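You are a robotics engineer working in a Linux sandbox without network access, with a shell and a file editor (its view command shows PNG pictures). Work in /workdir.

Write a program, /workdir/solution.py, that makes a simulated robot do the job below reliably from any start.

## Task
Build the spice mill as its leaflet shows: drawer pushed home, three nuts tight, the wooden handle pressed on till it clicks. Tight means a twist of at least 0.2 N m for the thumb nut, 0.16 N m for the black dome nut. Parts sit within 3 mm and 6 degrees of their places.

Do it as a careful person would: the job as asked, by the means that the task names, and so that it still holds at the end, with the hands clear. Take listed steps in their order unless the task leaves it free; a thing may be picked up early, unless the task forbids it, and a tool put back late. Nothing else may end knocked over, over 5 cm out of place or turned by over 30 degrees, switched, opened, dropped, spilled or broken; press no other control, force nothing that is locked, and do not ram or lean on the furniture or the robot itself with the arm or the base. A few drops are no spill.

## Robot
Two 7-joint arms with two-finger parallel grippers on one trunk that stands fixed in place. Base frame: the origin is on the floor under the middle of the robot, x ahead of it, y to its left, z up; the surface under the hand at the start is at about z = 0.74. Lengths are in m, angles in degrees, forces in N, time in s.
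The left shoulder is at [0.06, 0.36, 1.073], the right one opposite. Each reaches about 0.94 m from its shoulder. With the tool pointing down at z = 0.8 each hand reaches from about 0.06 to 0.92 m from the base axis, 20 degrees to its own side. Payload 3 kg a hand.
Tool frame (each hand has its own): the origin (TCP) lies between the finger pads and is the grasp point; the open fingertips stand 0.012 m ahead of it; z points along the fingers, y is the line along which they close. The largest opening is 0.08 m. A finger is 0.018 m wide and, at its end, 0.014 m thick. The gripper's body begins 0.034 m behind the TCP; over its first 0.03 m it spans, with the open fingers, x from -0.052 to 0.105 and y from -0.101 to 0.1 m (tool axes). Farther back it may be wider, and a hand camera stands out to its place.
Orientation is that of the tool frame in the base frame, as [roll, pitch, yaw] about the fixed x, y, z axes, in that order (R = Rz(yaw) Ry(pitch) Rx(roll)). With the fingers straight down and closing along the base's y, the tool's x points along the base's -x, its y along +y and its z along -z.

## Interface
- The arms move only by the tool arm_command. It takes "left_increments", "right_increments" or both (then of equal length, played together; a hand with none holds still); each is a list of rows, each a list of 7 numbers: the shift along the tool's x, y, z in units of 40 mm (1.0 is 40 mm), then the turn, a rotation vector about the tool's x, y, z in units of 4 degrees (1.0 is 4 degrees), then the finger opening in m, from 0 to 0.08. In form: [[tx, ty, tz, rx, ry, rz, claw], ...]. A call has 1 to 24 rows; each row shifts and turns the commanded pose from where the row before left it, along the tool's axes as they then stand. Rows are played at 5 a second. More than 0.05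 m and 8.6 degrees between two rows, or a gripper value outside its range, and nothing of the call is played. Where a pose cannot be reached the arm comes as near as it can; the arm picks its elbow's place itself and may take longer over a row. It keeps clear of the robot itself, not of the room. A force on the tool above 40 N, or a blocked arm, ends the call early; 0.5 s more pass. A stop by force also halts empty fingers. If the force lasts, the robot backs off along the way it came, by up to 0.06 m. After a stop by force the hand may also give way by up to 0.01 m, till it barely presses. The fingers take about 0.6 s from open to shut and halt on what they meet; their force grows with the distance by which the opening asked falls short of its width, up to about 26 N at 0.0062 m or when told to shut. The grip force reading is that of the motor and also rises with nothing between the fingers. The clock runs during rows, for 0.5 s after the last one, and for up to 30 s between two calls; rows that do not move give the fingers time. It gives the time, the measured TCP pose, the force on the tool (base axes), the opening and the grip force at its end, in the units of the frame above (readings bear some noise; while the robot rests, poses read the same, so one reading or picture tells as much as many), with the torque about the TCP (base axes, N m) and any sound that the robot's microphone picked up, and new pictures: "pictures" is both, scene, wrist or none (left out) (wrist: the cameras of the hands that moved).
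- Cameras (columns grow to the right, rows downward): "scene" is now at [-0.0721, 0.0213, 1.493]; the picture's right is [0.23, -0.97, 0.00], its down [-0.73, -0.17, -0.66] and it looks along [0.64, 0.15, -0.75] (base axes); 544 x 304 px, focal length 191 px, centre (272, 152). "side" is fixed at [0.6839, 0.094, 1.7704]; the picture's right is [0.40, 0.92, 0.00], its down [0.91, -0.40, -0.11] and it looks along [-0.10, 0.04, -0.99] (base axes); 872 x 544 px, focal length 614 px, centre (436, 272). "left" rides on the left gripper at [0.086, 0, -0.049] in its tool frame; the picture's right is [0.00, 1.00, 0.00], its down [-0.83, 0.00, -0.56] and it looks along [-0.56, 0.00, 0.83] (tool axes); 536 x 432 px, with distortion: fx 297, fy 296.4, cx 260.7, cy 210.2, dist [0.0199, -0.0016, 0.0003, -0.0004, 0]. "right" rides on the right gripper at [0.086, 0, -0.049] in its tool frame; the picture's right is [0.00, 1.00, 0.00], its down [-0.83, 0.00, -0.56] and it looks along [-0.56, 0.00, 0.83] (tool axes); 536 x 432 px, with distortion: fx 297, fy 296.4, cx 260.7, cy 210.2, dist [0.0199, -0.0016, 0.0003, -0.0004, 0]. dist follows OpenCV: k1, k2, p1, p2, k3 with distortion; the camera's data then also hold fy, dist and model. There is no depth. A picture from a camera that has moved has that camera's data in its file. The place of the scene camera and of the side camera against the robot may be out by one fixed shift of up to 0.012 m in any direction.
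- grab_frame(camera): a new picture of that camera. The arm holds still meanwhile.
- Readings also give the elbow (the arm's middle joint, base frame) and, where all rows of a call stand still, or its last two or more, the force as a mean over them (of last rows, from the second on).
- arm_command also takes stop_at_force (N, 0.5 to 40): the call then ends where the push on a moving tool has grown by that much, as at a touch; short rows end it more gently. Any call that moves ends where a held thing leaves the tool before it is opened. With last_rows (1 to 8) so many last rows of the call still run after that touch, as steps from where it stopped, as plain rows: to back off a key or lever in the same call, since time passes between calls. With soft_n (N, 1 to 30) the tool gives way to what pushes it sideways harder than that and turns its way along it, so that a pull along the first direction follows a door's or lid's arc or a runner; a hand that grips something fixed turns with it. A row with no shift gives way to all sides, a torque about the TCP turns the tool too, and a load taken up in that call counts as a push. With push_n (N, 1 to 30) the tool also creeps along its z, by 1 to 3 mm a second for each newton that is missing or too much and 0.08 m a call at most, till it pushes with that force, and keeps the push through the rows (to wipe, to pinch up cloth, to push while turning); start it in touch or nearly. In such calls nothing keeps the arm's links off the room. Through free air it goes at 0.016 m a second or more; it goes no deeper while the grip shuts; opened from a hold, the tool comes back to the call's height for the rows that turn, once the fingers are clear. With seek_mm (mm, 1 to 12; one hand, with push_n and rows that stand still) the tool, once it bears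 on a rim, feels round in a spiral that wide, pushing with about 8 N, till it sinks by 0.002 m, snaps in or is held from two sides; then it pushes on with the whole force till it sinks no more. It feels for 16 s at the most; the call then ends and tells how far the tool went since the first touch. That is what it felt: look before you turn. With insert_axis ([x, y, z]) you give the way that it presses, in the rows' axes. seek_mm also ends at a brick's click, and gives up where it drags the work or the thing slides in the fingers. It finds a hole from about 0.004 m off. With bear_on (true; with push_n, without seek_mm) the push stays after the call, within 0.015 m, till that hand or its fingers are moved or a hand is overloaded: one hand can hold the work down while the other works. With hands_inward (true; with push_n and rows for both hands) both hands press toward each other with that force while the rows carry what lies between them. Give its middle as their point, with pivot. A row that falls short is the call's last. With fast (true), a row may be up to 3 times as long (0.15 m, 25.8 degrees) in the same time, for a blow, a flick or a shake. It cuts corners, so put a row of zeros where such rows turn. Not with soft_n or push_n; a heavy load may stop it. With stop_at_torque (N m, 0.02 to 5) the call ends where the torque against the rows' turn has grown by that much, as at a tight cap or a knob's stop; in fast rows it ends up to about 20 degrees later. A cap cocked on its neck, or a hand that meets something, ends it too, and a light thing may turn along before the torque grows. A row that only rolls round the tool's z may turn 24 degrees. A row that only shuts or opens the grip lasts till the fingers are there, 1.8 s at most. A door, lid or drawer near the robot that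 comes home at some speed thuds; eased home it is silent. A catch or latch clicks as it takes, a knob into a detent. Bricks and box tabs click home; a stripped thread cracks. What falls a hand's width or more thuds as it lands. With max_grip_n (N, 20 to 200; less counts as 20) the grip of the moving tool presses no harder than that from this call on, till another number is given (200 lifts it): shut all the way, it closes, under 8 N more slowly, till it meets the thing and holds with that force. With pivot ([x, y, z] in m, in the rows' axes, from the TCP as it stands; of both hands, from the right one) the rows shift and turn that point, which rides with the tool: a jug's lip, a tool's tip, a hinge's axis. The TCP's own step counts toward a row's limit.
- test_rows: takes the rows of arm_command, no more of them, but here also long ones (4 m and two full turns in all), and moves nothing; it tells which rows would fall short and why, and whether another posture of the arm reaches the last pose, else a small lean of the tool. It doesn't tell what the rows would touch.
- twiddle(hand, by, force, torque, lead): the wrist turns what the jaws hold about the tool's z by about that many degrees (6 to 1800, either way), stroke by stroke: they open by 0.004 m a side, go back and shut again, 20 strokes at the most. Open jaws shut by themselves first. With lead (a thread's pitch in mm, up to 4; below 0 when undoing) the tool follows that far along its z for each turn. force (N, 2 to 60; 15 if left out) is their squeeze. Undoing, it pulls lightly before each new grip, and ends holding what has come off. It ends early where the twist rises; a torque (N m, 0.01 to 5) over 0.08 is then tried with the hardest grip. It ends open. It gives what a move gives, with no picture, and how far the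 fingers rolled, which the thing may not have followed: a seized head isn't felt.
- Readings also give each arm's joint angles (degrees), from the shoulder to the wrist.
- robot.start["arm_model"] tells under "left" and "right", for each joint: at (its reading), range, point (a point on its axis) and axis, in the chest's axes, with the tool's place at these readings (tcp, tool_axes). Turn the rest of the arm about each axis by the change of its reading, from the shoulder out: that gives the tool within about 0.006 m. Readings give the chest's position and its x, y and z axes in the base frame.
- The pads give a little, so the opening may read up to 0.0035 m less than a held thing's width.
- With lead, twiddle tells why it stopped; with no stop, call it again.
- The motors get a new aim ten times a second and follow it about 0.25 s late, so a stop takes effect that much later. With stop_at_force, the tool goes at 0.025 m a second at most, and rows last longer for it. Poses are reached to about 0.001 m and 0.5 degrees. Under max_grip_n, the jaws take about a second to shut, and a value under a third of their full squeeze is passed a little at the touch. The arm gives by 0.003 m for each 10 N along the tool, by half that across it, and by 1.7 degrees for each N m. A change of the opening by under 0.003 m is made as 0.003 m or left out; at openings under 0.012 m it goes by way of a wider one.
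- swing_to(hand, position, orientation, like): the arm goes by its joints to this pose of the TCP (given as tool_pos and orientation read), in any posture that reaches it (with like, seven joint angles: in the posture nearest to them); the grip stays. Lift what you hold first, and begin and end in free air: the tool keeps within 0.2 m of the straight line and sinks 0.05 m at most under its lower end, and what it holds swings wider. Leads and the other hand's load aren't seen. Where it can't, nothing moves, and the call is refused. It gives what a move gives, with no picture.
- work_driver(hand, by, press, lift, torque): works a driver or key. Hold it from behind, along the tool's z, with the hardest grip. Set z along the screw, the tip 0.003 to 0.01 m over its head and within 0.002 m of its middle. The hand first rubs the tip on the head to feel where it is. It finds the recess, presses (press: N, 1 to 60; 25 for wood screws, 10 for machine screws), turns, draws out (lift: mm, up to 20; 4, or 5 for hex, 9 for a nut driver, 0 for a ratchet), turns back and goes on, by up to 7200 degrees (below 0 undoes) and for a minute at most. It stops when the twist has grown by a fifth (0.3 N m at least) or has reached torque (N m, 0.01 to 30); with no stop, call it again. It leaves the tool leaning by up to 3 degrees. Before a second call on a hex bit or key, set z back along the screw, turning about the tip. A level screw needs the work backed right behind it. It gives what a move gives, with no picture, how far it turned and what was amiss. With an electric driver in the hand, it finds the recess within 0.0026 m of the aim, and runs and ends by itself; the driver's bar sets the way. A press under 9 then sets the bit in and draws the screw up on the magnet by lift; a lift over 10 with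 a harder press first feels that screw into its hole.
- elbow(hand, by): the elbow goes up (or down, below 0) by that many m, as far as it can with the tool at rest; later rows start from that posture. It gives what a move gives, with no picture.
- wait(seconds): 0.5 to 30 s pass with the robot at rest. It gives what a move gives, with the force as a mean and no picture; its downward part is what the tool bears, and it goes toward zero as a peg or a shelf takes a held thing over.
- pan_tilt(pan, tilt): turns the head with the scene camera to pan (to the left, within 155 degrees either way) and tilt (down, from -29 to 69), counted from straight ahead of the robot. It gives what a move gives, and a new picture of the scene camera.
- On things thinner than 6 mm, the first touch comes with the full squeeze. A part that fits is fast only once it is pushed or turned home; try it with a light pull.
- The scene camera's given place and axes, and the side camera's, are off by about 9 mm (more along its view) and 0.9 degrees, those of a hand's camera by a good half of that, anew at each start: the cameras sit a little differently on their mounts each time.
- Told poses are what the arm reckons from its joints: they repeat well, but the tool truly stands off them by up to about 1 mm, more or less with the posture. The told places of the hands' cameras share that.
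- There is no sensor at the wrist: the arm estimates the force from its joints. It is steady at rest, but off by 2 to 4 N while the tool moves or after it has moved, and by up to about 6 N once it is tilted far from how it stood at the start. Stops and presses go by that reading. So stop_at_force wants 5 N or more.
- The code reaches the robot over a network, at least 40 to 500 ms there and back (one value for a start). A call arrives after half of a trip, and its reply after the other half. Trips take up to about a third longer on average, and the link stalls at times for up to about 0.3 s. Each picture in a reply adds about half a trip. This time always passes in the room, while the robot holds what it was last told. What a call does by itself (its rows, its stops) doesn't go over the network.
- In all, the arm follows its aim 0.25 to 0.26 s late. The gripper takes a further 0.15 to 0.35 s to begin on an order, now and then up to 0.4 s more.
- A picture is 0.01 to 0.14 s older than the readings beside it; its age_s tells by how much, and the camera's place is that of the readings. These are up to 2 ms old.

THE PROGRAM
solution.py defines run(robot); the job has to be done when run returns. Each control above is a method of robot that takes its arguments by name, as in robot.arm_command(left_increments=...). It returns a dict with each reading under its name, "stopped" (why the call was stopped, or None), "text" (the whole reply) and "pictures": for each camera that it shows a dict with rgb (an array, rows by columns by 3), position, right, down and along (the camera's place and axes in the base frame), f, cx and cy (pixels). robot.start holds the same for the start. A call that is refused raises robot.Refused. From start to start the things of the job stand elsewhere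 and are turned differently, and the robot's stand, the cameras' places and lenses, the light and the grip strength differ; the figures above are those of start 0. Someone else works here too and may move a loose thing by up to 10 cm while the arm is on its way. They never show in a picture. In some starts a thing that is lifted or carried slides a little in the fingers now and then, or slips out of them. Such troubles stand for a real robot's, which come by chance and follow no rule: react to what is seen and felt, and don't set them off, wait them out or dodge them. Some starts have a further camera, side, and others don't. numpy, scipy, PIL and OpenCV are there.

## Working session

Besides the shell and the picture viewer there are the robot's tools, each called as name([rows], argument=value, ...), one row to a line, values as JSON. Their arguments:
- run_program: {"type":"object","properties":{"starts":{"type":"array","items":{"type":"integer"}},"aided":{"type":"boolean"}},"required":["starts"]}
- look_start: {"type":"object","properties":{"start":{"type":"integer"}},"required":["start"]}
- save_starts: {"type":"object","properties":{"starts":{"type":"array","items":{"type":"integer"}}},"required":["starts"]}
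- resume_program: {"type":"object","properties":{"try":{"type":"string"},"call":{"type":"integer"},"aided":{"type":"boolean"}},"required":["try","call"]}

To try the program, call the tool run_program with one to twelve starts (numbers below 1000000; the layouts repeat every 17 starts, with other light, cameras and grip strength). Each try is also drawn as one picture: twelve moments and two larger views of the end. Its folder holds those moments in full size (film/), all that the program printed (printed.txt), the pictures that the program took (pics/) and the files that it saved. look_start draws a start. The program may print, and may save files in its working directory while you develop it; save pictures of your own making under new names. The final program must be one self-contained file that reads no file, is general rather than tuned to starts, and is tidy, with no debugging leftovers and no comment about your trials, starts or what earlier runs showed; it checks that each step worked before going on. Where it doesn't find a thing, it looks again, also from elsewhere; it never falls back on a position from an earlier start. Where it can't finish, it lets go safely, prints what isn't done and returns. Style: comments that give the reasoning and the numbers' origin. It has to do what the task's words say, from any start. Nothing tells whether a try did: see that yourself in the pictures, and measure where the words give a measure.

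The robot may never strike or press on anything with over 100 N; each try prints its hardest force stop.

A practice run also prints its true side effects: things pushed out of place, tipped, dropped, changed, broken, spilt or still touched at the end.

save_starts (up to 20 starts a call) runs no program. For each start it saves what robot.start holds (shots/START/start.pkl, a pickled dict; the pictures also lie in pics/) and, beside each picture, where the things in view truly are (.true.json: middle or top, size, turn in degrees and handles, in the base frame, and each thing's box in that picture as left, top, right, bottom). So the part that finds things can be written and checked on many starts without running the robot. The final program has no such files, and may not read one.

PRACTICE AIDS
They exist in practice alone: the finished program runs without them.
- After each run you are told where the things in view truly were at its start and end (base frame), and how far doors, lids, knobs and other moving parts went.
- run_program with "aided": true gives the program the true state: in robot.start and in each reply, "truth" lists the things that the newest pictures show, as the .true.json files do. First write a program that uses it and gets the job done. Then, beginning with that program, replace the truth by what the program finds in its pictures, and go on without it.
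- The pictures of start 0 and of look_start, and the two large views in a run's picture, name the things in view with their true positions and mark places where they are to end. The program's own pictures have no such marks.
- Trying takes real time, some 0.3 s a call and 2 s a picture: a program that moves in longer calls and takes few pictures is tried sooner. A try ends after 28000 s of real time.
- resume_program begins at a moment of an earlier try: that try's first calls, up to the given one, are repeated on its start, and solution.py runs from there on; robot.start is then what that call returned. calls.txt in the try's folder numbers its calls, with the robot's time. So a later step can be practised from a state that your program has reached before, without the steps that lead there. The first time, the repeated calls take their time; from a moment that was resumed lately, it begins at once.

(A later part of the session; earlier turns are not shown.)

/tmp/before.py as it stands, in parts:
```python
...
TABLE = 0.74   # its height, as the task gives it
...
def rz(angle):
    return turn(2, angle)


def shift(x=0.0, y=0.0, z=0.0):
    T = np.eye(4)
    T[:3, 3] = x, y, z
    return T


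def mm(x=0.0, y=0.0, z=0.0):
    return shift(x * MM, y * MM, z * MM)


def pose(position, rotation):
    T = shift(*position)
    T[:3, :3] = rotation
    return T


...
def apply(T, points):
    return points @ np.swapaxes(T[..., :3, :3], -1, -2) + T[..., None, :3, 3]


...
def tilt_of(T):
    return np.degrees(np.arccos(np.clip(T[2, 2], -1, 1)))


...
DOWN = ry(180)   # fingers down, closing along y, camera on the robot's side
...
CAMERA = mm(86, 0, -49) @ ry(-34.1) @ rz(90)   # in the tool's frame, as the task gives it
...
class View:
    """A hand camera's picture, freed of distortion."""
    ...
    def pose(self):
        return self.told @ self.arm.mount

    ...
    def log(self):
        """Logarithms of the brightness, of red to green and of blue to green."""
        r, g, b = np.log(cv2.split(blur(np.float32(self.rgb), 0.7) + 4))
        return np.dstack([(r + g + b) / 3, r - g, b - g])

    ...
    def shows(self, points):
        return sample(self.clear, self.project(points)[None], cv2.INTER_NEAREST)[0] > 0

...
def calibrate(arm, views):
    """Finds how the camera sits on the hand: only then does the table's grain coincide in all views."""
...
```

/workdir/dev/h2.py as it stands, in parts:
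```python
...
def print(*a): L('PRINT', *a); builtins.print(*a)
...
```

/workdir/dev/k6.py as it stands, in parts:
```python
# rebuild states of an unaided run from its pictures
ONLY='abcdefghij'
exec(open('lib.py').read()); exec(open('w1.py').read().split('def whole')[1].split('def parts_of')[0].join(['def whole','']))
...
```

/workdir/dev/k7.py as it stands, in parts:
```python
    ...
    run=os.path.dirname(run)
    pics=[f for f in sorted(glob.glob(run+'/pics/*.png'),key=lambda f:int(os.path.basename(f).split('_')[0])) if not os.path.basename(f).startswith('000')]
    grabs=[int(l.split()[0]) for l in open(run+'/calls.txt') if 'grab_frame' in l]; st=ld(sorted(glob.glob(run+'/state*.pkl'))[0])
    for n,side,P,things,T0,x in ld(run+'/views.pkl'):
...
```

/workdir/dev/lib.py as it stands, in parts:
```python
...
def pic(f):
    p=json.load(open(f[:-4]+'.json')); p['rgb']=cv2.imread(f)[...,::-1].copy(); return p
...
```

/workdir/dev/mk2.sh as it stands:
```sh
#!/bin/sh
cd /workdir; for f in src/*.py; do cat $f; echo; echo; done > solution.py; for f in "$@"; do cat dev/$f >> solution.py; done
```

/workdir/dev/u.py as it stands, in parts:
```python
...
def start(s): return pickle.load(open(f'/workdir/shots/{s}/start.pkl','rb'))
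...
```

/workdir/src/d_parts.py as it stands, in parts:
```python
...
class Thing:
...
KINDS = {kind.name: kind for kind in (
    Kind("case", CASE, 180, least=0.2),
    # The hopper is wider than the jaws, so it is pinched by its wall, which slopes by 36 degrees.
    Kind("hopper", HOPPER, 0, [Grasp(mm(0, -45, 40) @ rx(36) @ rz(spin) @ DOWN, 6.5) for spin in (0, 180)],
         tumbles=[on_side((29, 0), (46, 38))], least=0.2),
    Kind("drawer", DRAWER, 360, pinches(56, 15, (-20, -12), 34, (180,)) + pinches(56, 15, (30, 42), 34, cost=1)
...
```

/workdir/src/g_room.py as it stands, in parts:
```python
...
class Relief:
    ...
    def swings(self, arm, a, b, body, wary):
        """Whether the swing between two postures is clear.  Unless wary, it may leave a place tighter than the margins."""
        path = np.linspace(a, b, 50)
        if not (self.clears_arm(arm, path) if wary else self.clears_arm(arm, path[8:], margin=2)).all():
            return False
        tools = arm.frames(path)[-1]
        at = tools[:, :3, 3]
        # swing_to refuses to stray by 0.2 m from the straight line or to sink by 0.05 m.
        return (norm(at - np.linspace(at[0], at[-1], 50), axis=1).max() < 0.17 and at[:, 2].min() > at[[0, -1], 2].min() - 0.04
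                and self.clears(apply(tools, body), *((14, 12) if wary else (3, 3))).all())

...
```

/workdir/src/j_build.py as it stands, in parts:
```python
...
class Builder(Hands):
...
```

```bash
cd /workdir; dev/mk2.sh; cp -r src cache/src_068; python - <<'E'
import glob,re,collections
S=collections.defaultdict(list); EV=collections.defaultdict(list)
for f in sorted(glob.glob('runs/04[4-6]*/log.txt')+glob.glob('runs/05[48]*/log.txt')+glob.glob('runs/061*/log.txt')):
    cur=None; prev=''
    for l in open(f):
        if l.startswith('=='): name=l.split()[-1]
        if 'in hand' in l: cur=[]
        elif cur is not None and 'feel short' in l: cur.append(float(l.split()[-1]))
        elif cur is not None and ('measure' in l or 'PRINT' in l): S[name].append(cur); cur=None
        if 'inspect' in l and 'edge' in prev: e,c=map(float,re.findall(r'edge (\S+) col (\S+)',prev)[0]); EV[l.split()[1]].append(round(e*(1+c)/2,2))
        prev=l
for k,v in S.items():
    m=[c for c in v if c and c[0]>4.4]; print(k,len(v),'retried',len(m),[(len(c),c[0],c[-1]) for c in m][:14],'| least ev',sorted(EV[k])[:4])
E
cd dev; (python sim.py 9 & python sim.py 16; wait)
```

```text
drawer 38 retried 22 [(1, 60.9, 60.9), (1, 61.6, 61.6), (17, 63.9, 60.2), (17, 63.8, 59.8), (17, 63.9, 61.5), (1, 58.7, 58.7), (2, 62.2, 1.9), (1, 61.2, 61.2), (3, 59.7, 1.8), (1, 6.4, 6.4), (6, 60.6, 1.9), (2, 58.4, 1.9), (2, 61.8, 2.0), (2, 68.7, 1.8)] | least ev [0.23, 0.28, 0.29, 0.29]
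ring 34 retried 2 [(6, 7.9, 1.8), (2, 8.3, 2.1)] | least ev [0.36, 0.36, 0.38, 0.4]
spindle 34 retried 7 [(2, 18.6, 3.2), (3, 6.0, 2.3), (4, 5.3, 2.3), (2, 6.0, 3.1), (5, 5.3, 1.7), (5, 6.9, 4.6), (2, 6.4, 2.6)] | least ev [0.24, 0.29, 0.3, 0.31]
hopper 33 retried 2 [(16, 20.0, 5.8), (2, 16.8, 2.9)] | least ev [0.47, 0.48, 0.49, 0.49]
bar 32 retried 2 [(13, 19.8, 1.8), (11, 18.8, 2.5)] | least ev [0.6, 0.64, 0.65, 0.68]
nut 62 retried 27 [(5, 6.4, 2.2), (6, 8.5, 3.2), (13, 7.7, 1.6), (5, 7.2, 2.2), (4, 7.6, 2.7), (6, 6.4, 2.1), (2, 7.2, 2.5), (2, 6.9, 2.7), (31, 6.4, 7.7), (5, 6.3, 2.2), (5, 8.6, 2.5), (3, 4.7, 4.5), (4, 6.8, 2.4), (6, 6.6, 2.7)] | least ev [0.44, 0.44, 0.46, 0.47]
washer 28 retried 0 [] | least ev [0.58, 0.6, 0.6, 0.61]
collar 28 retried 1 [(2, 11.9, 2.2)] | least ev [0.42, 0.45, 0.46, 0.46]
crank 29 retried 26 [(2, 9.2, 4.2), (2, 9.5, 2.1), (2, 10.1, 2.0), (6, 9.9, 3.1), (1, 8.0, 8.0), (62, 13.0, 4.8), (2, 10.1, 2.5), (2, 9.8, 2.3), (2, 9.6, 1.9), (2, 5.4, 3.8), (2, 9.4, 2.0), (10, 8.5, 5.8), (1, 8.9, 8.9), (12, 11.5, 6.1)] | least ev [0.52, 0.56, 0.57, 0.57]
dome 28 retried 2 [(3, 4.6, 3.6), (1, 4.7, 4.7)] | least ev [0.46, 0.46, 0.48, 0.48]
handle 26 retried 13 [(6, 12.3, 12.0), (14, 12.8, 12.7), (14, 13.5, 13.5), (3, 15.3, 15.0), (4, 13.1, 13.1), (1, 14.1, 14.1), (30, 14.1, 13.7), (5, 12.8, 12.5), (2, 12.5, 13.8), (2, 12.3, 3.5), (3, 10.1, 9.8), (1, 10.7, 10.7), (4, 15.3, 15.2)] | least ev [0.49, 0.5, 0.5, 0.51]
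16 OK 74s h0.32 case [0.63 0.22] 96 -> [0.6  0.29] -105; ASIDE crank [ 0.44 -0.03]; !no nut is in sight.; az30; az-0
9 OK 147s h0.29 case [0.62 0.1 ] -115 -> [0.54 0.11] -90; ASIDE crank [0.35 0.03]; az30; ASIDE handle [ 0.41 -0.04]; az0
```

```bash
cd /workdir; dev/mk2.sh; grep -c -E "pickle|open\(|truth" solution.py; cp solution.py cache/solution_068.py; tail -8 solution.py
```

```text
0
def run(robot):
    builder, left = Builder(robot), list(STEPS)
    while left and builder.persist(left[0]):
        left.pop(0)
    builder.rest()
    print("Not done: " + ", ".join(step.kind.name for step in left) if left else "The mill is built.")
```

run_program(starts=[188,190,196,197,199,201], aided=false)

```text
start 188: the program ran to its end; ended at 1495 s after 626 calls; force stops 0; side effects: none; picture: runs/068_start188/film.png
truly, at the start (base frame, m): mill case middle [0.512, 0.049, 0.802], turned -165.0 degrees; mill drawer middle [0.701, 0.132, 0.758], turned -12.0 degrees; grinding ring middle [0.57, 0.183, 0.751], turned 152.0 degrees; mill spindle middle [0.566, 0.425, 0.792], turned 45.0 degrees; copper hopper middle [0.663, 0.463, 0.76], turned -14.0 degrees; bridge bar middle [0.597, -0.13, 0.758], turned -85.0 degrees; nylon washer middle [0.709, -0.09, 0.756], turned -85.0 degrees; steel collar middle [0.345, 0.35, 0.748], turned -6.0 degrees; red crank middle [0.492, -0.097, 0.751], turned 114.0 degrees; thumb nut middle [0.616, 0.342, 0.747], turned 131.0 degrees; thumb nut middle [0.809, 0.394, 0.747], turned -124.0 degrees; black dome nut middle [0.598, 0.262, 0.751], turned 100.0 degrees; wooden crank handle middle [0.776, 0.009, 0.753], turned -95.0 degrees; spindle holder middle [0.505, 0.35, 0.749], turned -90.0 degrees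; brass post middle [0.5, -0.319, 0.787], turned -90.0 degrees; mill parts rest middle [0.652, -0.125, 0.747], turned -85.0 degrees
truly, at the end (base frame, m): mill case middle [0.477, 0.044, 0.802], turned 30.0 degrees; mill drawer middle [0.506, 0.063, 0.77], turned 30.0 degrees; grinding ring middle [0.477, 0.044, 0.807], turned 107.0 degrees; mill spindle middle [0.476, 0.044, 0.843], turned -62.0 degrees; copper hopper middle [0.477, 0.045, 0.824], turned 49.0 degrees; bridge bar middle [0.477, 0.044, 0.849], turned 30.0 degrees; nylon washer middle [0.476, 0.043, 0.855], turned -54.0 degrees; steel collar middle [0.476, 0.043, 0.865], turned -22.0 degrees; red crank middle [0.51, 0.063, 0.883], turned 30.0 degrees; thumb nut middle [0.531, 0.076, 0.86], turned 69.0 degrees; thumb nut middle [0.422, 0.013, 0.86], turned 173.0 degrees; black dome nut middle [0.476, 0.043, 0.895], turned 34.0 degrees; wooden crank handle middle [0.548, 0.085, 0.894], turned 33.0 degrees; brass post middle [0.5, -0.363, 0.787], turned -90.0 degrees; brass post middle [0.5, -0.319, 0.787], turned -90.0 degrees; brass post middle [0.5, -0.407, 0.787], turned -90.0 degrees
The mill is built.

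start 190: the program ran to its end; ended at 1547 s after 706 calls; force stops 0; side effects: none; picture: runs/068_start190/film.png
truly, at the start (base frame, m): mill case middle [0.545, 0.149, 0.802], turned -87.0 degrees; mill drawer middle [0.483, -0.016, 0.758], turned 4.0 degrees; grinding ring middle [0.388, 0.197, 0.751], turned 104.0 degrees; mill spindle middle [0.757, 0.48, 0.792], turned 52.0 degrees; copper hopper middle [0.699, 0.243, 0.76], turned 7.0 degrees; bridge bar middle [0.662, -0.03, 0.758], turned -87.0 degrees; nylon washer middle [0.775, 0.007, 0.756], turned -87.0 degrees; steel collar middle [0.394, 0.372, 0.748], turned 117.0 degrees; red crank middle [0.782, -0.085, 0.755], turned -148.0 degrees; thumb nut middle [0.648, 0.41, 0.747], turned -140.0 degrees; thumb nut middle [0.792, 0.489, 0.747], turned 144.0 degrees; black dome nut middle [0.748, 0.37, 0.751], turned 72.0 degrees; wooden crank handle middle [0.593, 0.337, 0.753], turned -51.0 degrees; spindle holder middle [0.505, 0.45, 0.749], turned -90.0 degrees; mill parts rest middle [0.717, -0.027, 0.747], turned -87.0 degrees; brass post middle [0.5, -0.219, 0.787], turned -90.0 degrees
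truly, at the end (base frame, m): mill case middle [0.544, 0.149, 0.802], turned -87.0 degrees; mill drawer middle [0.546, 0.118, 0.77], turned -87.0 degrees; grinding ring middle [0.543, 0.148, 0.807], turned 122.0 degrees; mill spindle middle [0.544, 0.148, 0.843], turned -2.0 degrees; copper hopper middle [0.543, 0.147, 0.824], turned 70.0 degrees; bridge bar middle [0.544, 0.148, 0.849], turned -87.0 degrees; nylon washer middle [0.543, 0.148, 0.855], turned 24.0 degrees; steel collar middle [0.543, 0.148, 0.865], turned 120.0 degrees; red crank middle [0.546, 0.109, 0.883], turned -86.0 degrees; thumb nut middle [0.547, 0.086, 0.86], turned 163.0 degrees; thumb nut middle [0.541, 0.212, 0.86], turned 71.0 degrees; black dome nut middle [0.544, 0.148, 0.895], turned 8.0 degrees; wooden crank handle middle [0.549, 0.065, 0.894], turned -99.0 degrees; brass post middle [0.5, -0.351, 0.787], turned -90.0 degrees; brass post middle [0.5, -0.307, 0.787], turned -90.0 degrees; brass post middle [0.5, -0.263, 0.787], turned -90.0 degrees
Attempt 1 at the nut failed: the nut slipped out of the fingers.
Attempt 1 at the crank failed: the crank slipped out of the fingers.
The mill is built.

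start 196: the program ran to its end; ended at 1709 s after 674 calls; force stops 0; side effects: none; picture: runs/068_start196/film.png
truly, at the start (base frame, m): mill case middle [0.617, 0.096, 0.802], turned -115.0 degrees; mill drawer middle [0.493, -0.158, 0.758], turned 73.0 degrees; grinding ring middle [0.398, -0.029, 0.751], turned 75.0 degrees; mill spindle middle [0.785, 0.284, 0.792], turned 130.0 degrees; copper hopper middle [0.618, 0.27, 0.76], turned 79.0 degrees; bridge bar middle [0.676, -0.172, 0.758], turned -62.0 degrees; nylon washer middle [0.763, -0.091, 0.756], turned -62.0 degrees; steel collar middle [0.569, 0.432, 0.748], turned 72.0 degrees; red crank middle [0.769, -0.177, 0.755], turned -153.0 degrees; thumb nut middle [0.72, 0.371, 0.747], turned -34.0 degrees; thumb nut middle [0.802, 0.376, 0.747], turned -161.0 degrees; black dome nut middle [0.439, 0.192, 0.751], turned 148.0 degrees; wooden crank handle middle [0.772, 0.112, 0.753], turned 47.0 degrees; mill parts rest middle [0.724, -0.146, 0.747], turned -62.0 degrees; spindle holder middle [0.505, 0.35, 0.749], turned -90.0 degrees; brass post middle [0.5, -0.319, 0.787], turned -90.0 degrees
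truly, at the end (base frame, m): mill case middle [0.54, 0.109, 0.802], turned -90.0 degrees; mill drawer middle [0.541, 0.079, 0.77], turned -90.0 degrees; grinding ring middle [0.541, 0.109, 0.807], turned 44.0 degrees; mill spindle middle [0.541, 0.11, 0.843], turned 86.0 degrees; copper hopper middle [0.542, 0.109, 0.824], turned 123.0 degrees; bridge bar middle [0.541, 0.109, 0.849], turned -90.0 degrees; nylon washer middle [0.541, 0.11, 0.855], turned -34.0 degrees; steel collar middle [0.541, 0.11, 0.865], turned 26.0 degrees; red crank middle [0.54, 0.071, 0.883], turned -91.0 degrees; thumb nut middle [0.54, 0.046, 0.86], turned -98.0 degrees; thumb nut middle [0.54, 0.172, 0.86], turned 163.0 degrees; black dome nut middle [0.541, 0.109, 0.894], turned 178.0 degrees; wooden crank handle middle [0.539, 0.027, 0.895], turned -93.0 degrees; brass post middle [0.5, -0.363, 0.787], turned -90.0 degrees; brass post middle [0.5, -0.319, 0.787], turned -90.0 degrees; brass post middle [0.5, -0.407, 0.787], turned -90.0 degrees
The mill is built.

start 197: the program ran to its end; ended at 1695 s after 717 calls; force stops 0; side effects: none; picture: runs/068_start197/film.png
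truly, at the start (base frame, m): mill case middle [0.577, 0.184, 0.802], turned -96.0 degrees; mill drawer middle [0.34, 0.087, 0.758], turned 112.0 degrees; grinding ring middle [0.71, 0.331, 0.751], turned 123.0 degrees; mill spindle middle [0.617, 0.504, 0.792], turned 145.0 degrees; copper hopper middle [0.592, 0.41, 0.76], turned -92.0 degrees; bridge bar middle [0.608, 0.002, 0.758], turned -106.0 degrees; nylon washer middle [0.726, 0.0, 0.756], turned -106.0 degrees; steel collar middle [0.679, 0.462, 0.748], turned -19.0 degrees; red crank middle [0.751, -0.017, 0.762], turned -117.0 degrees; thumb nut middle [0.694, 0.398, 0.747], turned 58.0 degrees; thumb nut middle [0.449, 0.221, 0.747], turned -169.0 degrees; black dome nut middle [0.679, 0.163, 0.751], turned -123.0 degrees; wooden crank handle middle [0.486, 0.336, 0.753], turned -123.0 degrees; spindle holder middle [0.505, 0.45, 0.749], turned -90.0 degrees; mill parts rest middle [0.661, -0.013, 0.747], turned -106.0 degrees; brass post middle [0.5, -0.219, 0.787], turned -90.0 degrees
truly, at the end (base frame, m): mill case middle [0.57, 0.18, 0.802], turned -105.0 degrees; mill drawer middle [0.562, 0.15, 0.77], turned -105.0 degrees; grinding ring middle [0.57, 0.18, 0.807], turned 63.0 degrees; mill spindle middle [0.57, 0.181, 0.843], turned 163.0 degrees; copper hopper middle [0.571, 0.18, 0.824], turned -123.0 degrees; bridge bar middle [0.57, 0.18, 0.849], turned -105.0 degrees; nylon washer middle [0.57, 0.18, 0.855], turned -32.0 degrees; steel collar middle [0.569, 0.181, 0.865], turned -50.0 degrees; red crank middle [0.56, 0.143, 0.883], turned -104.0 degrees; thumb nut middle [0.587, 0.241, 0.86], turned 9.0 degrees; thumb nut middle [0.553, 0.119, 0.86], turned 172.0 degrees; black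 dome nut middle [0.57, 0.181, 0.894], turned -157.0 degrees; wooden crank handle middle [0.55, 0.101, 0.894], turned -92.0 degrees; brass post middle [0.5, -0.351, 0.787], turned -90.0 degrees; brass post middle [0.5, -0.307, 0.787], turned -90.0 degrees; brass post middle [0.5, -0.263, 0.787], turned -90.0 degrees
Attempt 1 at the crank failed: the crank slipped out of the fingers.
The mill is built.

start 199: the program ran to its end; ended at 1558 s after 605 calls; force stops 0; side effects: none; picture: runs/068_start199/film.png
truly, at the start (base frame, m): mill case middle [0.488, 0.128, 0.802], turned 59.0 degrees; mill drawer middle [0.481, -0.207, 0.758], turned -115.0 degrees; grinding ring middle [0.48, 0.292, 0.751], turned 85.0 degrees; mill spindle middle [0.74, 0.174, 0.792], turned 45.0 degrees; copper hopper middle [0.721, 0.285, 0.76], turned -105.0 degrees; bridge bar middle [0.641, -0.165, 0.758], turned -75.0 degrees; nylon washer middle [0.745, -0.106, 0.756], turned -75.0 degrees; steel collar middle [0.423, 0.282, 0.748], turned -50.0 degrees; red crank middle [0.46, -0.061, 0.751], turned 167.0 degrees; thumb nut middle [0.812, 0.398, 0.747], turned 0.0 degrees; thumb nut middle [0.62, 0.095, 0.747], turned 10.0 degrees; black dome nut middle [0.606, 0.043, 0.751], turned 79.0 degrees; wooden crank handle middle [0.735, -0.038, 0.753], turned 176.0 degrees; brass post middle [0.55, -0.319, 0.787], turned -90.0 degrees; mill parts rest middle [0.694, -0.151, 0.747], turned -75.0 degrees; brass post middle [0.55, -0.363, 0.787], turned -90.0 degrees
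truly, at the end (base frame, m): mill case middle [0.387, 0.043, 0.802], turned 44.0 degrees; mill drawer middle [0.412, 0.067, 0.77], turned 44.0 degrees; grinding ring middle [0.385, 0.043, 0.807], turned 69.0 degrees; mill spindle middle [0.386, 0.043, 0.843], turned 41.0 degrees; copper hopper middle [0.386, 0.043, 0.824], turned -60.0 degrees; bridge bar middle [0.386, 0.043, 0.849], turned 44.0 degrees; nylon washer middle [0.386, 0.043, 0.855], turned -47.0 degrees; steel collar middle [0.386, 0.043, 0.865], turned -55.0 degrees; red crank middle [0.413, 0.071, 0.883], turned 46.0 degrees; thumb nut middle [0.341, 0.0, 0.86], turned 146.0 degrees; thumb nut middle [0.432, 0.087, 0.86], turned 8.0 degrees; black dome nut middle [0.386, 0.043, 0.894], turned 77.0 degrees; wooden crank handle middle [0.444, 0.102, 0.894], turned -30.0 degrees; brass post middle [0.55, -0.363, 0.787], turned -90.0 degrees; brass post middle [0.55, -0.319, 0.787], turned -90.0 degrees; brass post middle [0.55, -0.407, 0.787], turned -90.0 degrees
The mill is built.

start 201: the program ran to its end; ended at 1588 s after 739 calls; force stops 0; side effects: none; picture: runs/068_start201/film.png
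truly, at the start (base frame, m): mill case middle [0.63, 0.177, 0.802], turned 0.0 degrees; mill drawer middle [0.358, -0.016, 0.758], turned 174.0 degrees; grinding ring middle [0.717, 0.477, 0.751], turned -167.0 degrees; mill spindle middle [0.759, 0.163, 0.792], turned -27.0 degrees; copper hopper middle [0.656, 0.305, 0.76], turned -98.0 degrees; bridge bar middle [0.652, -0.143, 0.758], turned -91.0 degrees; nylon washer middle [0.768, -0.116, 0.756], turned -91.0 degrees; steel collar middle [0.642, 0.392, 0.748], turned 167.0 degrees; red crank middle [0.578, 0.024, 0.751], turned -103.0 degrees; thumb nut middle [0.552, 0.496, 0.747], turned 1.0 degrees; thumb nut middle [0.48, 0.459, 0.747], turned 144.0 degrees; black dome nut middle [0.512, 0.097, 0.751], turned -176.0 degrees; wooden crank handle middle [0.474, -0.093, 0.753], turned -164.0 degrees; spindle holder middle [0.505, 0.35, 0.749], turned -90.0 degrees; brass post middle [0.5, -0.319, 0.787], turned -90.0 degrees; brass post middle [0.5, -0.363, 0.787], turned -90.0 degrees
truly, at the end (base frame, m): mill case middle [0.585, 0.194, 0.802], turned -60.0 degrees; mill drawer middle [0.6, 0.168, 0.77], turned -60.0 degrees; grinding ring middle [0.586, 0.194, 0.807], turned 88.0 degrees; mill spindle middle [0.585, 0.194, 0.843], turned 28.0 degrees; copper hopper middle [0.587, 0.193, 0.824], turned -112.0 degrees; bridge bar middle [0.586, 0.194, 0.849], turned -60.0 degrees; nylon washer middle [0.585, 0.195, 0.855], turned -74.0 degrees; steel collar middle [0.585, 0.195, 0.865], turned 139.0 degrees; red crank middle [0.604, 0.16, 0.883], turned -62.0 degrees; thumb nut middle [0.554, 0.249, 0.86], turned -93.0 degrees; thumb nut middle [0.616, 0.14, 0.86], turned 97.0 degrees; black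 dome nut middle [0.586, 0.194, 0.895], turned -131.0 degrees; wooden crank handle middle [0.625, 0.122, 0.893], turned -105.0 degrees; brass post middle [0.5, -0.363, 0.787], turned -90.0 degrees; brass post middle [0.5, -0.319, 0.787], turned -90.0 degrees; brass post middle [0.5, -0.407, 0.787], turned -90.0 degrees
Attempt 1 at the drawer failed: the drawer is not where it was.
The mill is built.
```

```bash
cd /workdir/dev; cat > k8.py <<'E'
ONLY='abcdefghij'
exec(open('lib.py').read())
S=int(sys.argv[1]); x,y,yaw=map(float,sys.argv[2:5]); d=f'/workdir/runs/068_start{S}'
class R: start=start(S%17)
B=Builder(R); A={a.side:a for a in B.arms}
pics=[f for f in sorted(glob.glob(d+'/pics/*.png')) if not os.path.basename(f).startswith('000')]
calls=[l.split() for l in open(d+'/calls.txt')]; grabs=[int(c[0]) for c in calls if c[3]=='grab_frame']
side=lambda f:f.split('_')[-1][:-4]
for a in B.arms: calibrate(a,[View(pic(f),a) for f in pics[:22] if side(f)==a.side])
pickle.dump([(a.mount,a.cast) for a in B.arms],open(d+'/cal.pkl','wb'))
ims=[]
for n,f in list(zip(grabs,pics))[22:]:
    v=View(pic(f),A[side(f)]); c=Thing(KINDS['case'],shift(x,y,TABLE)@rz(yaw)); dr=Thing(KINDS['drawer'],c.pose@mm(32,0,12))
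    T=inv(c.pose)@v.told@inv(CAMERA); k=apply(dr.pose,np.array([[.06,0,.018]]))
    if v.shows(k)[0] and len(ims)<12 and norm(T[:2,3])<.25:
        print(n,os.path.basename(f),(T[:3,3]*1e3).round(),round(tilt_of(T@DOWN)))
        im=np.clip(v.rgb*1.4,0,255).astype(np.uint8); cv2.putText(im,f'{S} #{n}',(5,25),0,.8,(255,255,255),2); ims.append(im)
cv2.imwrite(f'/workdir/pics/d{S}.png',np.vstack([np.hstack(ims[i:i+3]) for i in (2,5)])[...,::-1])
print(' '.join(f'{c[0]}:{float(c[1])-float(p[1]):.1f}{c[3][0]}' for p,c in zip(calls[60:135],calls[61:]) if c[3]!='swing_to'))
E
(python k8.py 188 .477 .044 30 > /tmp/1.txt & python k8.py 199 .387 .043 44 > /tmp/2.txt; wait); cat /tmp/1.txt /tmp/2.txt; cd ..; for f in runs/04[4-6]*/log.txt runs/05[48]*/log.txt runs/061*/log.txt; do awk '/^== /{on=($4=="drawer")} on&&/inspect drawer/{printf "%s(%s%s) ",$3,e,g; i=1} on&&i&&/feel short/{printf "short %s ",$4} /measure drawer/{e=$11;g=$12} END{print ""}' $f; done
```

```text
49 059_left.png [197. -15. 170.] 14
51 062_left.png [177. -19. 183.] 6
56 068_right.png [ 31. -14. 144.] 0
65 080_right.png [  3.  -0. 145.] 0
113 135_left.png [192.   0. 192.] 20
119 142_left.png [142.   1. 110.] 21
122 145_left.png [200.   1. 102.] 26
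127 151_left.png [145.   1. 101.] 26
130 154_left.png [150.  73.  96.] 0
145 171_left.png [ 1. -2. 97.] 0
150 176_left.png [ -2.   0. 152.] 1
172 200_left.png [ -1.  -1. 164.] 0
62:2.0a 63:1.7a 64:2.3a 65:0.2g 68:1.1a 69:0.2g 70:1.9a 71:3.7a 72:1.8a 73:1.7a 74:1.8a 88:3.3a 89:1.3a 90:2.4a 91:0.2g 93:0.2g 94:1.8a 95:3.8a 96:1.6a 97:1.7a 98:3.6a 113:0.2g 114:5.2a 115:5.5a 116:3.4a 117:1.3a 118:2.3a 119:0.2g 121:1.7a 122:0.3g 123:2.9a 124:4.9a 125:1.1a 126:2.4a 127:0.2g 129:1.3a 130:0.2g 131:1.8a 132:3.7a 133:1.8a 134:1.7a 135:2.6a
48 060_right.png [  -7. -144.  139.] 56
53 066_left.png [132.  -9. 144.] 0
61 077_left.png [  3.   0. 144.] 0
82 102_right.png [190.   3. 192.] 20
88 109_right.png [140.   2. 110.] 21
91 113_left.png [226.   2.  79.] 52
96 119_left.png [172.   2.  78.] 52
117 142_left.png [ 0. -0. 97.] 0
122 148_left.png [  1.   0. 150.] 1
141 168_left.png [  1.  -0. 164.] 0
164 193_left.png [  1.  -0. 199.] 1
184 215_left.png [  2. -45. 207.] 36
64:1.5a 65:0.3g 66:2.1a 67:3.9a 68:2.0a 69:1.9a 70:3.4a 82:0.4g 83:5.5a 84:5.7a 85:3.5a 86:1.5a 87:2.6a 88:0.4g 91:0.4g 92:3.0a 93:5.3a 94:1.3a 95:2.3a 96:0.4g 98:1.7a 99:0.3g 100:2.2a 101:3.8a 102:1.8a 103:1.9a 104:1.9a 117:0.4g 118:2.1a 119:2.7a 120:1.9a 121:2.5a 122:0.3g 124:1.5a 125:0.4g 126:2.2a 127:3.9a 128:1.4a 129:1.9a
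[48.0,([-0.2,0.1,) [48.2,([0.8,0.7,) short 4.4 [-0.5,([-2.4,-1.0,) 
[46.6,([0.8,1.7,) [46.2,([0.8,0.9,) short 6.8 [0.7,([-0.1,2.1,) 
[47.0,([1.7,0.3,) [46.9,([1.2,-0.4,) short 5.6 [0.3,([2.6,1.5,) 

[46.8,([0.6,0.2,) [46.8,([0.6,-0.5,) short 4.5 [2.7,([0.9,-0.9,) 

[47.5,([0.1,0.4,) [47.8,([0.6,-0.6,) short 4.9 [1.1,([-0.6,0.9,) 
[47.1,([0.1,1.4,) [47.0,([0.1,0.8,) short 5.8 [0.3,([1.5,2.5,) 
[47.5,([-0.2,0.7,) [47.9,([0.6,0.1,) short 4.0 [1.7,([-0.7,1.1,) 
[47.0,([-0.4,-1.0,) [46.8,([0.9,2.1,) short 3.2 [-0.1,([-0.6,-0.4,) 
[48.1,([-0.6,-0.1,) [48.6,([-0.6,1.0,) short 4.3 [0.5,([0.7,-1.0,) 
[46.8,([0.8,0.7,) [46.4,([0.8,0.5,) short 6.5 [0.3,([0.7,2.6,) 
[48.0,([-0.7,-0.5,) [48.6,([-1.0,-1.0,) short 3.8 [-0.1,([0.4,1.1,) 
[46.9,([-1.0,1.7,) [47.0,([-0.9,0.3,) short 5.7 [0.7,([-0.9,1.9,) 
[48.4,([0.7,-0.5,) [48.5,([0.7,-0.1,) short 4.7 [-0.3,([0.7,0.8,) 
[47.6,([-1.3,-1.7,) [48.0,([-1.9,-1.8,) short 4.1 [0.7,([-1.3,0.3,) 
[55.1,([0.3,-0.5,) [55.2,([-1.3,1.3,) short 5.6 [-0.2,([-0.8,2.7,) 
[46.5,([-0.2,0.8,) [46.1,([-0.6,0.5,) short 4.1 [0.0,([-0.7,1.7,) 
[47.3,([-0.0,-0.3,) [46.9,([-0.1,-0.8,) short 5.1 [0.2,([-0.0,-0.1,) 
[48.0,([-0.3,1.2,) [48.3,([-0.5,0.7,) short 8.7 [4.8,([0.6,0.9,) short 4.1 [0.3,([0.4,2.7,) 
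[43.6,([1.1,0.9,) [43.6,([0.9,0.8,) short 4.5 [0.6,([0.5,1.7,) 
[47.7,([0.0,0.0,) [47.5,([0.7,-0.2,) short 5.4 [0.1,([0.9,-0.1,) 
[47.0,([-0.1,1.8,) [47.3,([-0.1,1.1,) short 5.2 [0.9,([-1.1,2.5,) 

[47.9,([-0.2,-0.9,) [48.5,([-0.0,-1.4,) short 4.9 [0.9,([-1.4,-0.5,) 
[47.6,([-1.1,0.1,) 
[47.7,([0.4,0.1,) [47.4,([0.1,-0.1,) short 6.6 [4.0,([-0.3,0.9,) 
[47.0,([-1.0,1.2,) [47.1,([-0.9,0.4,) short 6.6 [2.8,([-1.2,-0.5,) 
[47.5,([-1.1,-0.6,) [47.3,([-0.3,0.0,) short 5.4 [0.3,([-0.6,1.0,) 
[48.1,([-0.3,-0.7,) [48.9,([0.1,-0.9,) short 4.9 [0.9,([-0.7,0.6,) 
[48.0,([0.3,0.6,) [48.5,([1.7,1.0,) short 4.0 [0.2,([-0.8,-0.7,) 
[47.2,([0.4,1.0,) [46.9,([-0.1,1.0,) short 6.6 [0.4,([1.0,1.7,) 
[47.2,([-0.6,-0.9,) [47.5,([0.8,-0.8,) short 5.6 [0.6,([-1.5,0.2,) 
[48.1,([-0.6,-0.0,) [47.8,([-0.4,-0.8,) short 5.2 [0.0,([-0.2,-0.8,) 
[48.7,([0.0,0.2,) [48.8,([0.0,0.4,) short 4.7 [0.2,([0.3,0.9,) 
[47.0,([0.4,-0.2,) [46.2,([0.2,-0.8,) short 5.5 [-0.1,([-0.6,-0.7,) 
[47.9,([-0.1,-0.2,) [48.7,([0.1,1.5,) short 4.1 [0.3,([-0.2,-1.5,) 
[44.5,([-1.3,0.7,) [45.1,([-0.8,-0.0,) short 6.7 [0.7,([-1.1,2.5,) 
```

View /workdir/pics/d188.png

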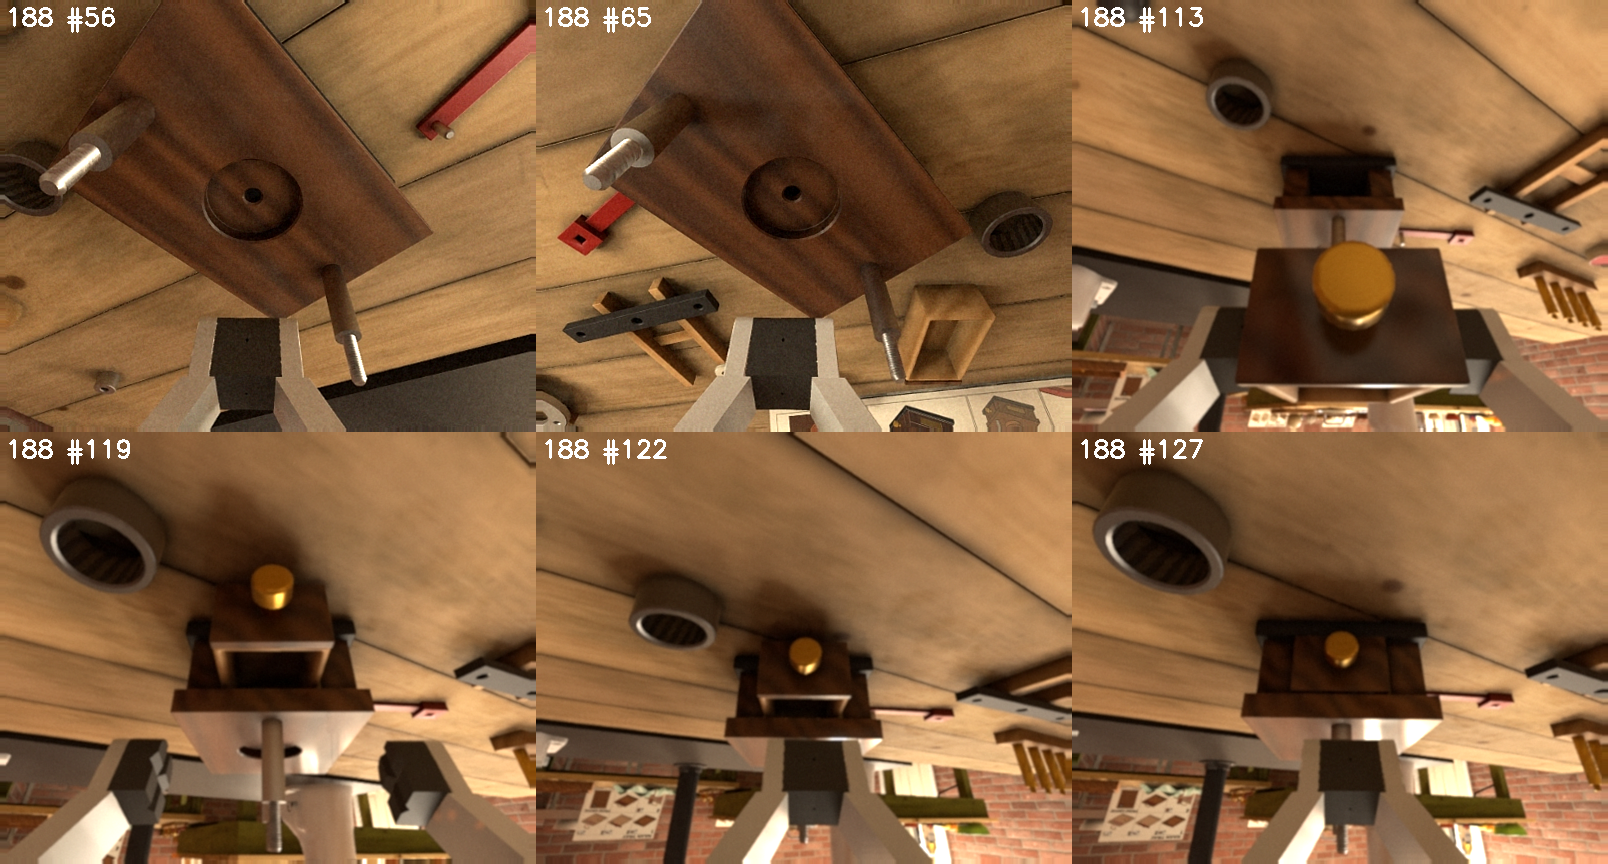

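```bash
cd /workdir; grep -n "def push_drawer" -A75 src/j_build.py
```

```text
51:    def push_drawer(self, step):
52-        drawer = self.fitted("drawer")
53-        knob = (inv(self.case) @ drawer.pose @ mm(64.5))[0, 3] / MM
54-        way = self.to_knob(self.relief(drawer), knob)
55-        arm = self.go(way)
56-        start, end = (inv(self.case) @ T for T in (way.hover @ inv(HOVER), way.tool))
57-        for pushes in range(4):
58-            # From in front a picture gives the drawer's depth to 3 mm only, so the push goes on till it
59-            # is stopped, or else so far beyond home that the case slides.
60-            if self.inspect(arm, step)[0] < 4 and pushes:
61-                drawer.pose = self.case @ step.seat
62-                return
63-            arm.exit = 0, self.case @ start @ HOVER
64-            arm.move(self.case @ start)
65-            arm.exit = 0, self.case @ end @ HOVER
66-            drawer.pose = self.case @ shift(max(0, arm.feel(self.case @ mm(-3.5) @ end, 3 * MM, 15) - 5 * MM)) @ step.seat
67-            arm.move(shift(*6 * MM * self.case[:3, 0]) @ arm.tool)
68-            arm.leave()
69-        raise Trouble("the drawer is not home")
70-
71-    def screw(self, way, step, tighten, alone=True):
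72-        """Sets the fingers round a nut, has it tightened, and checks that it is at its seat."""
73-        arm, nut, grasp = self.go(way, alone), self.fitted(step.kind.name), KINDS["nut"].grasps[0]
74-        held = inv(self.case @ step.seat) @ way.tool
75-        self.inspect(arm, step)
76-        tool = self.case @ mm(z=max(0, THREAD - nut.turned) / 360) @ step.seat @ held
77-        arm.exit = grasp.opening, tool @ HOVER
78-        arm.move(tool @ mm(z=-30))
79-        if arm.feel(tool, 3 * MM, 8) > 3 * MM:
80-            raise Trouble(f"the fingers met something on their way to the {nut.name}")
81-        tight = tighten(arm, nut)
82-        nut.pose = self.case @ step.seat
83-        arm.exit = grasp.opening, arm.tool @ HOVER
84-        arm.leave()
85-        height = self.inspect(arm, step)[2]   # good to about 1.5 mm
86-        if height > 2.5 or not tight:
87-            nut.turned = min(nut.turned, THREAD - 360 * np.clip(height, 0, 6))
88-            raise Trouble(f"the {nut.name} is not tight on its seat")
89-        nut.pose = self.case @ step.seat
90-        return arm
91-
92-    @staticmethod
93-    def wind_back(arm):
94-        """Rolls the open fingers back for a stroke that keeps the last joint from the ends of its range:
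95-        there the arm swings its elbow sideways, and there may be a wall."""
96-        arm.grip(KINDS["nut"].grasps[0].opening)
97-        back = arm.signs[6] * arm.joints[6] + STROKE / 2
98-        arm.rows(arm.tool @ rz(np.linspace(0, -back, 2 + int(abs(back) / 15))))
99-
100-    def spin(self, arm, nut, till=THREAD + 900):
101-        """Spins a nut on till it has made so many degrees in all, or is tight; returns whether it is.
102-        The wrist's feeling is rough, so the twist has to rise twice, or thrice running before the thread's end."""
103-        stalls = 0
104-        for _ in range(30):
105-            self.wind_back(arm)
106-            if nut.turned > till - 20:
107-                break
108-            # 0.3 N m is half as much again as a thumb nut needs, for the same reason.
109-            stopped = arm.call("twiddle", hand=arm.side, by=min(STROKE, till - nut.turned), lead=1, force=30, torque=0.3)
110-            nut.turned += arm.reading["fingers rolled"]
111-            if stopped and "twist" not in stopped:
112-                self.wind_back(arm)
113-                raise Trouble(f"the hand was stopped while turning the {nut.name}: {stopped}")
114-            due = nut.turned > THREAD - 80
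115-            stalls = stalls + 1 if stopped else stalls * due
116-            if stalls > 2 - due:
117-                return True
118-        return False
119-
120-    def tighten_nut(self, step):
121-        self.screw(self.to_nut(self.relief(self.fitted("nut")), self.case @ step.seat, self.arms), step, self.spin)
122-
123-    @property
124-    def crank_heading(self):
125-        return yaw_of(inv(self.case) @ self.fitted("crank").pose)
126-
```

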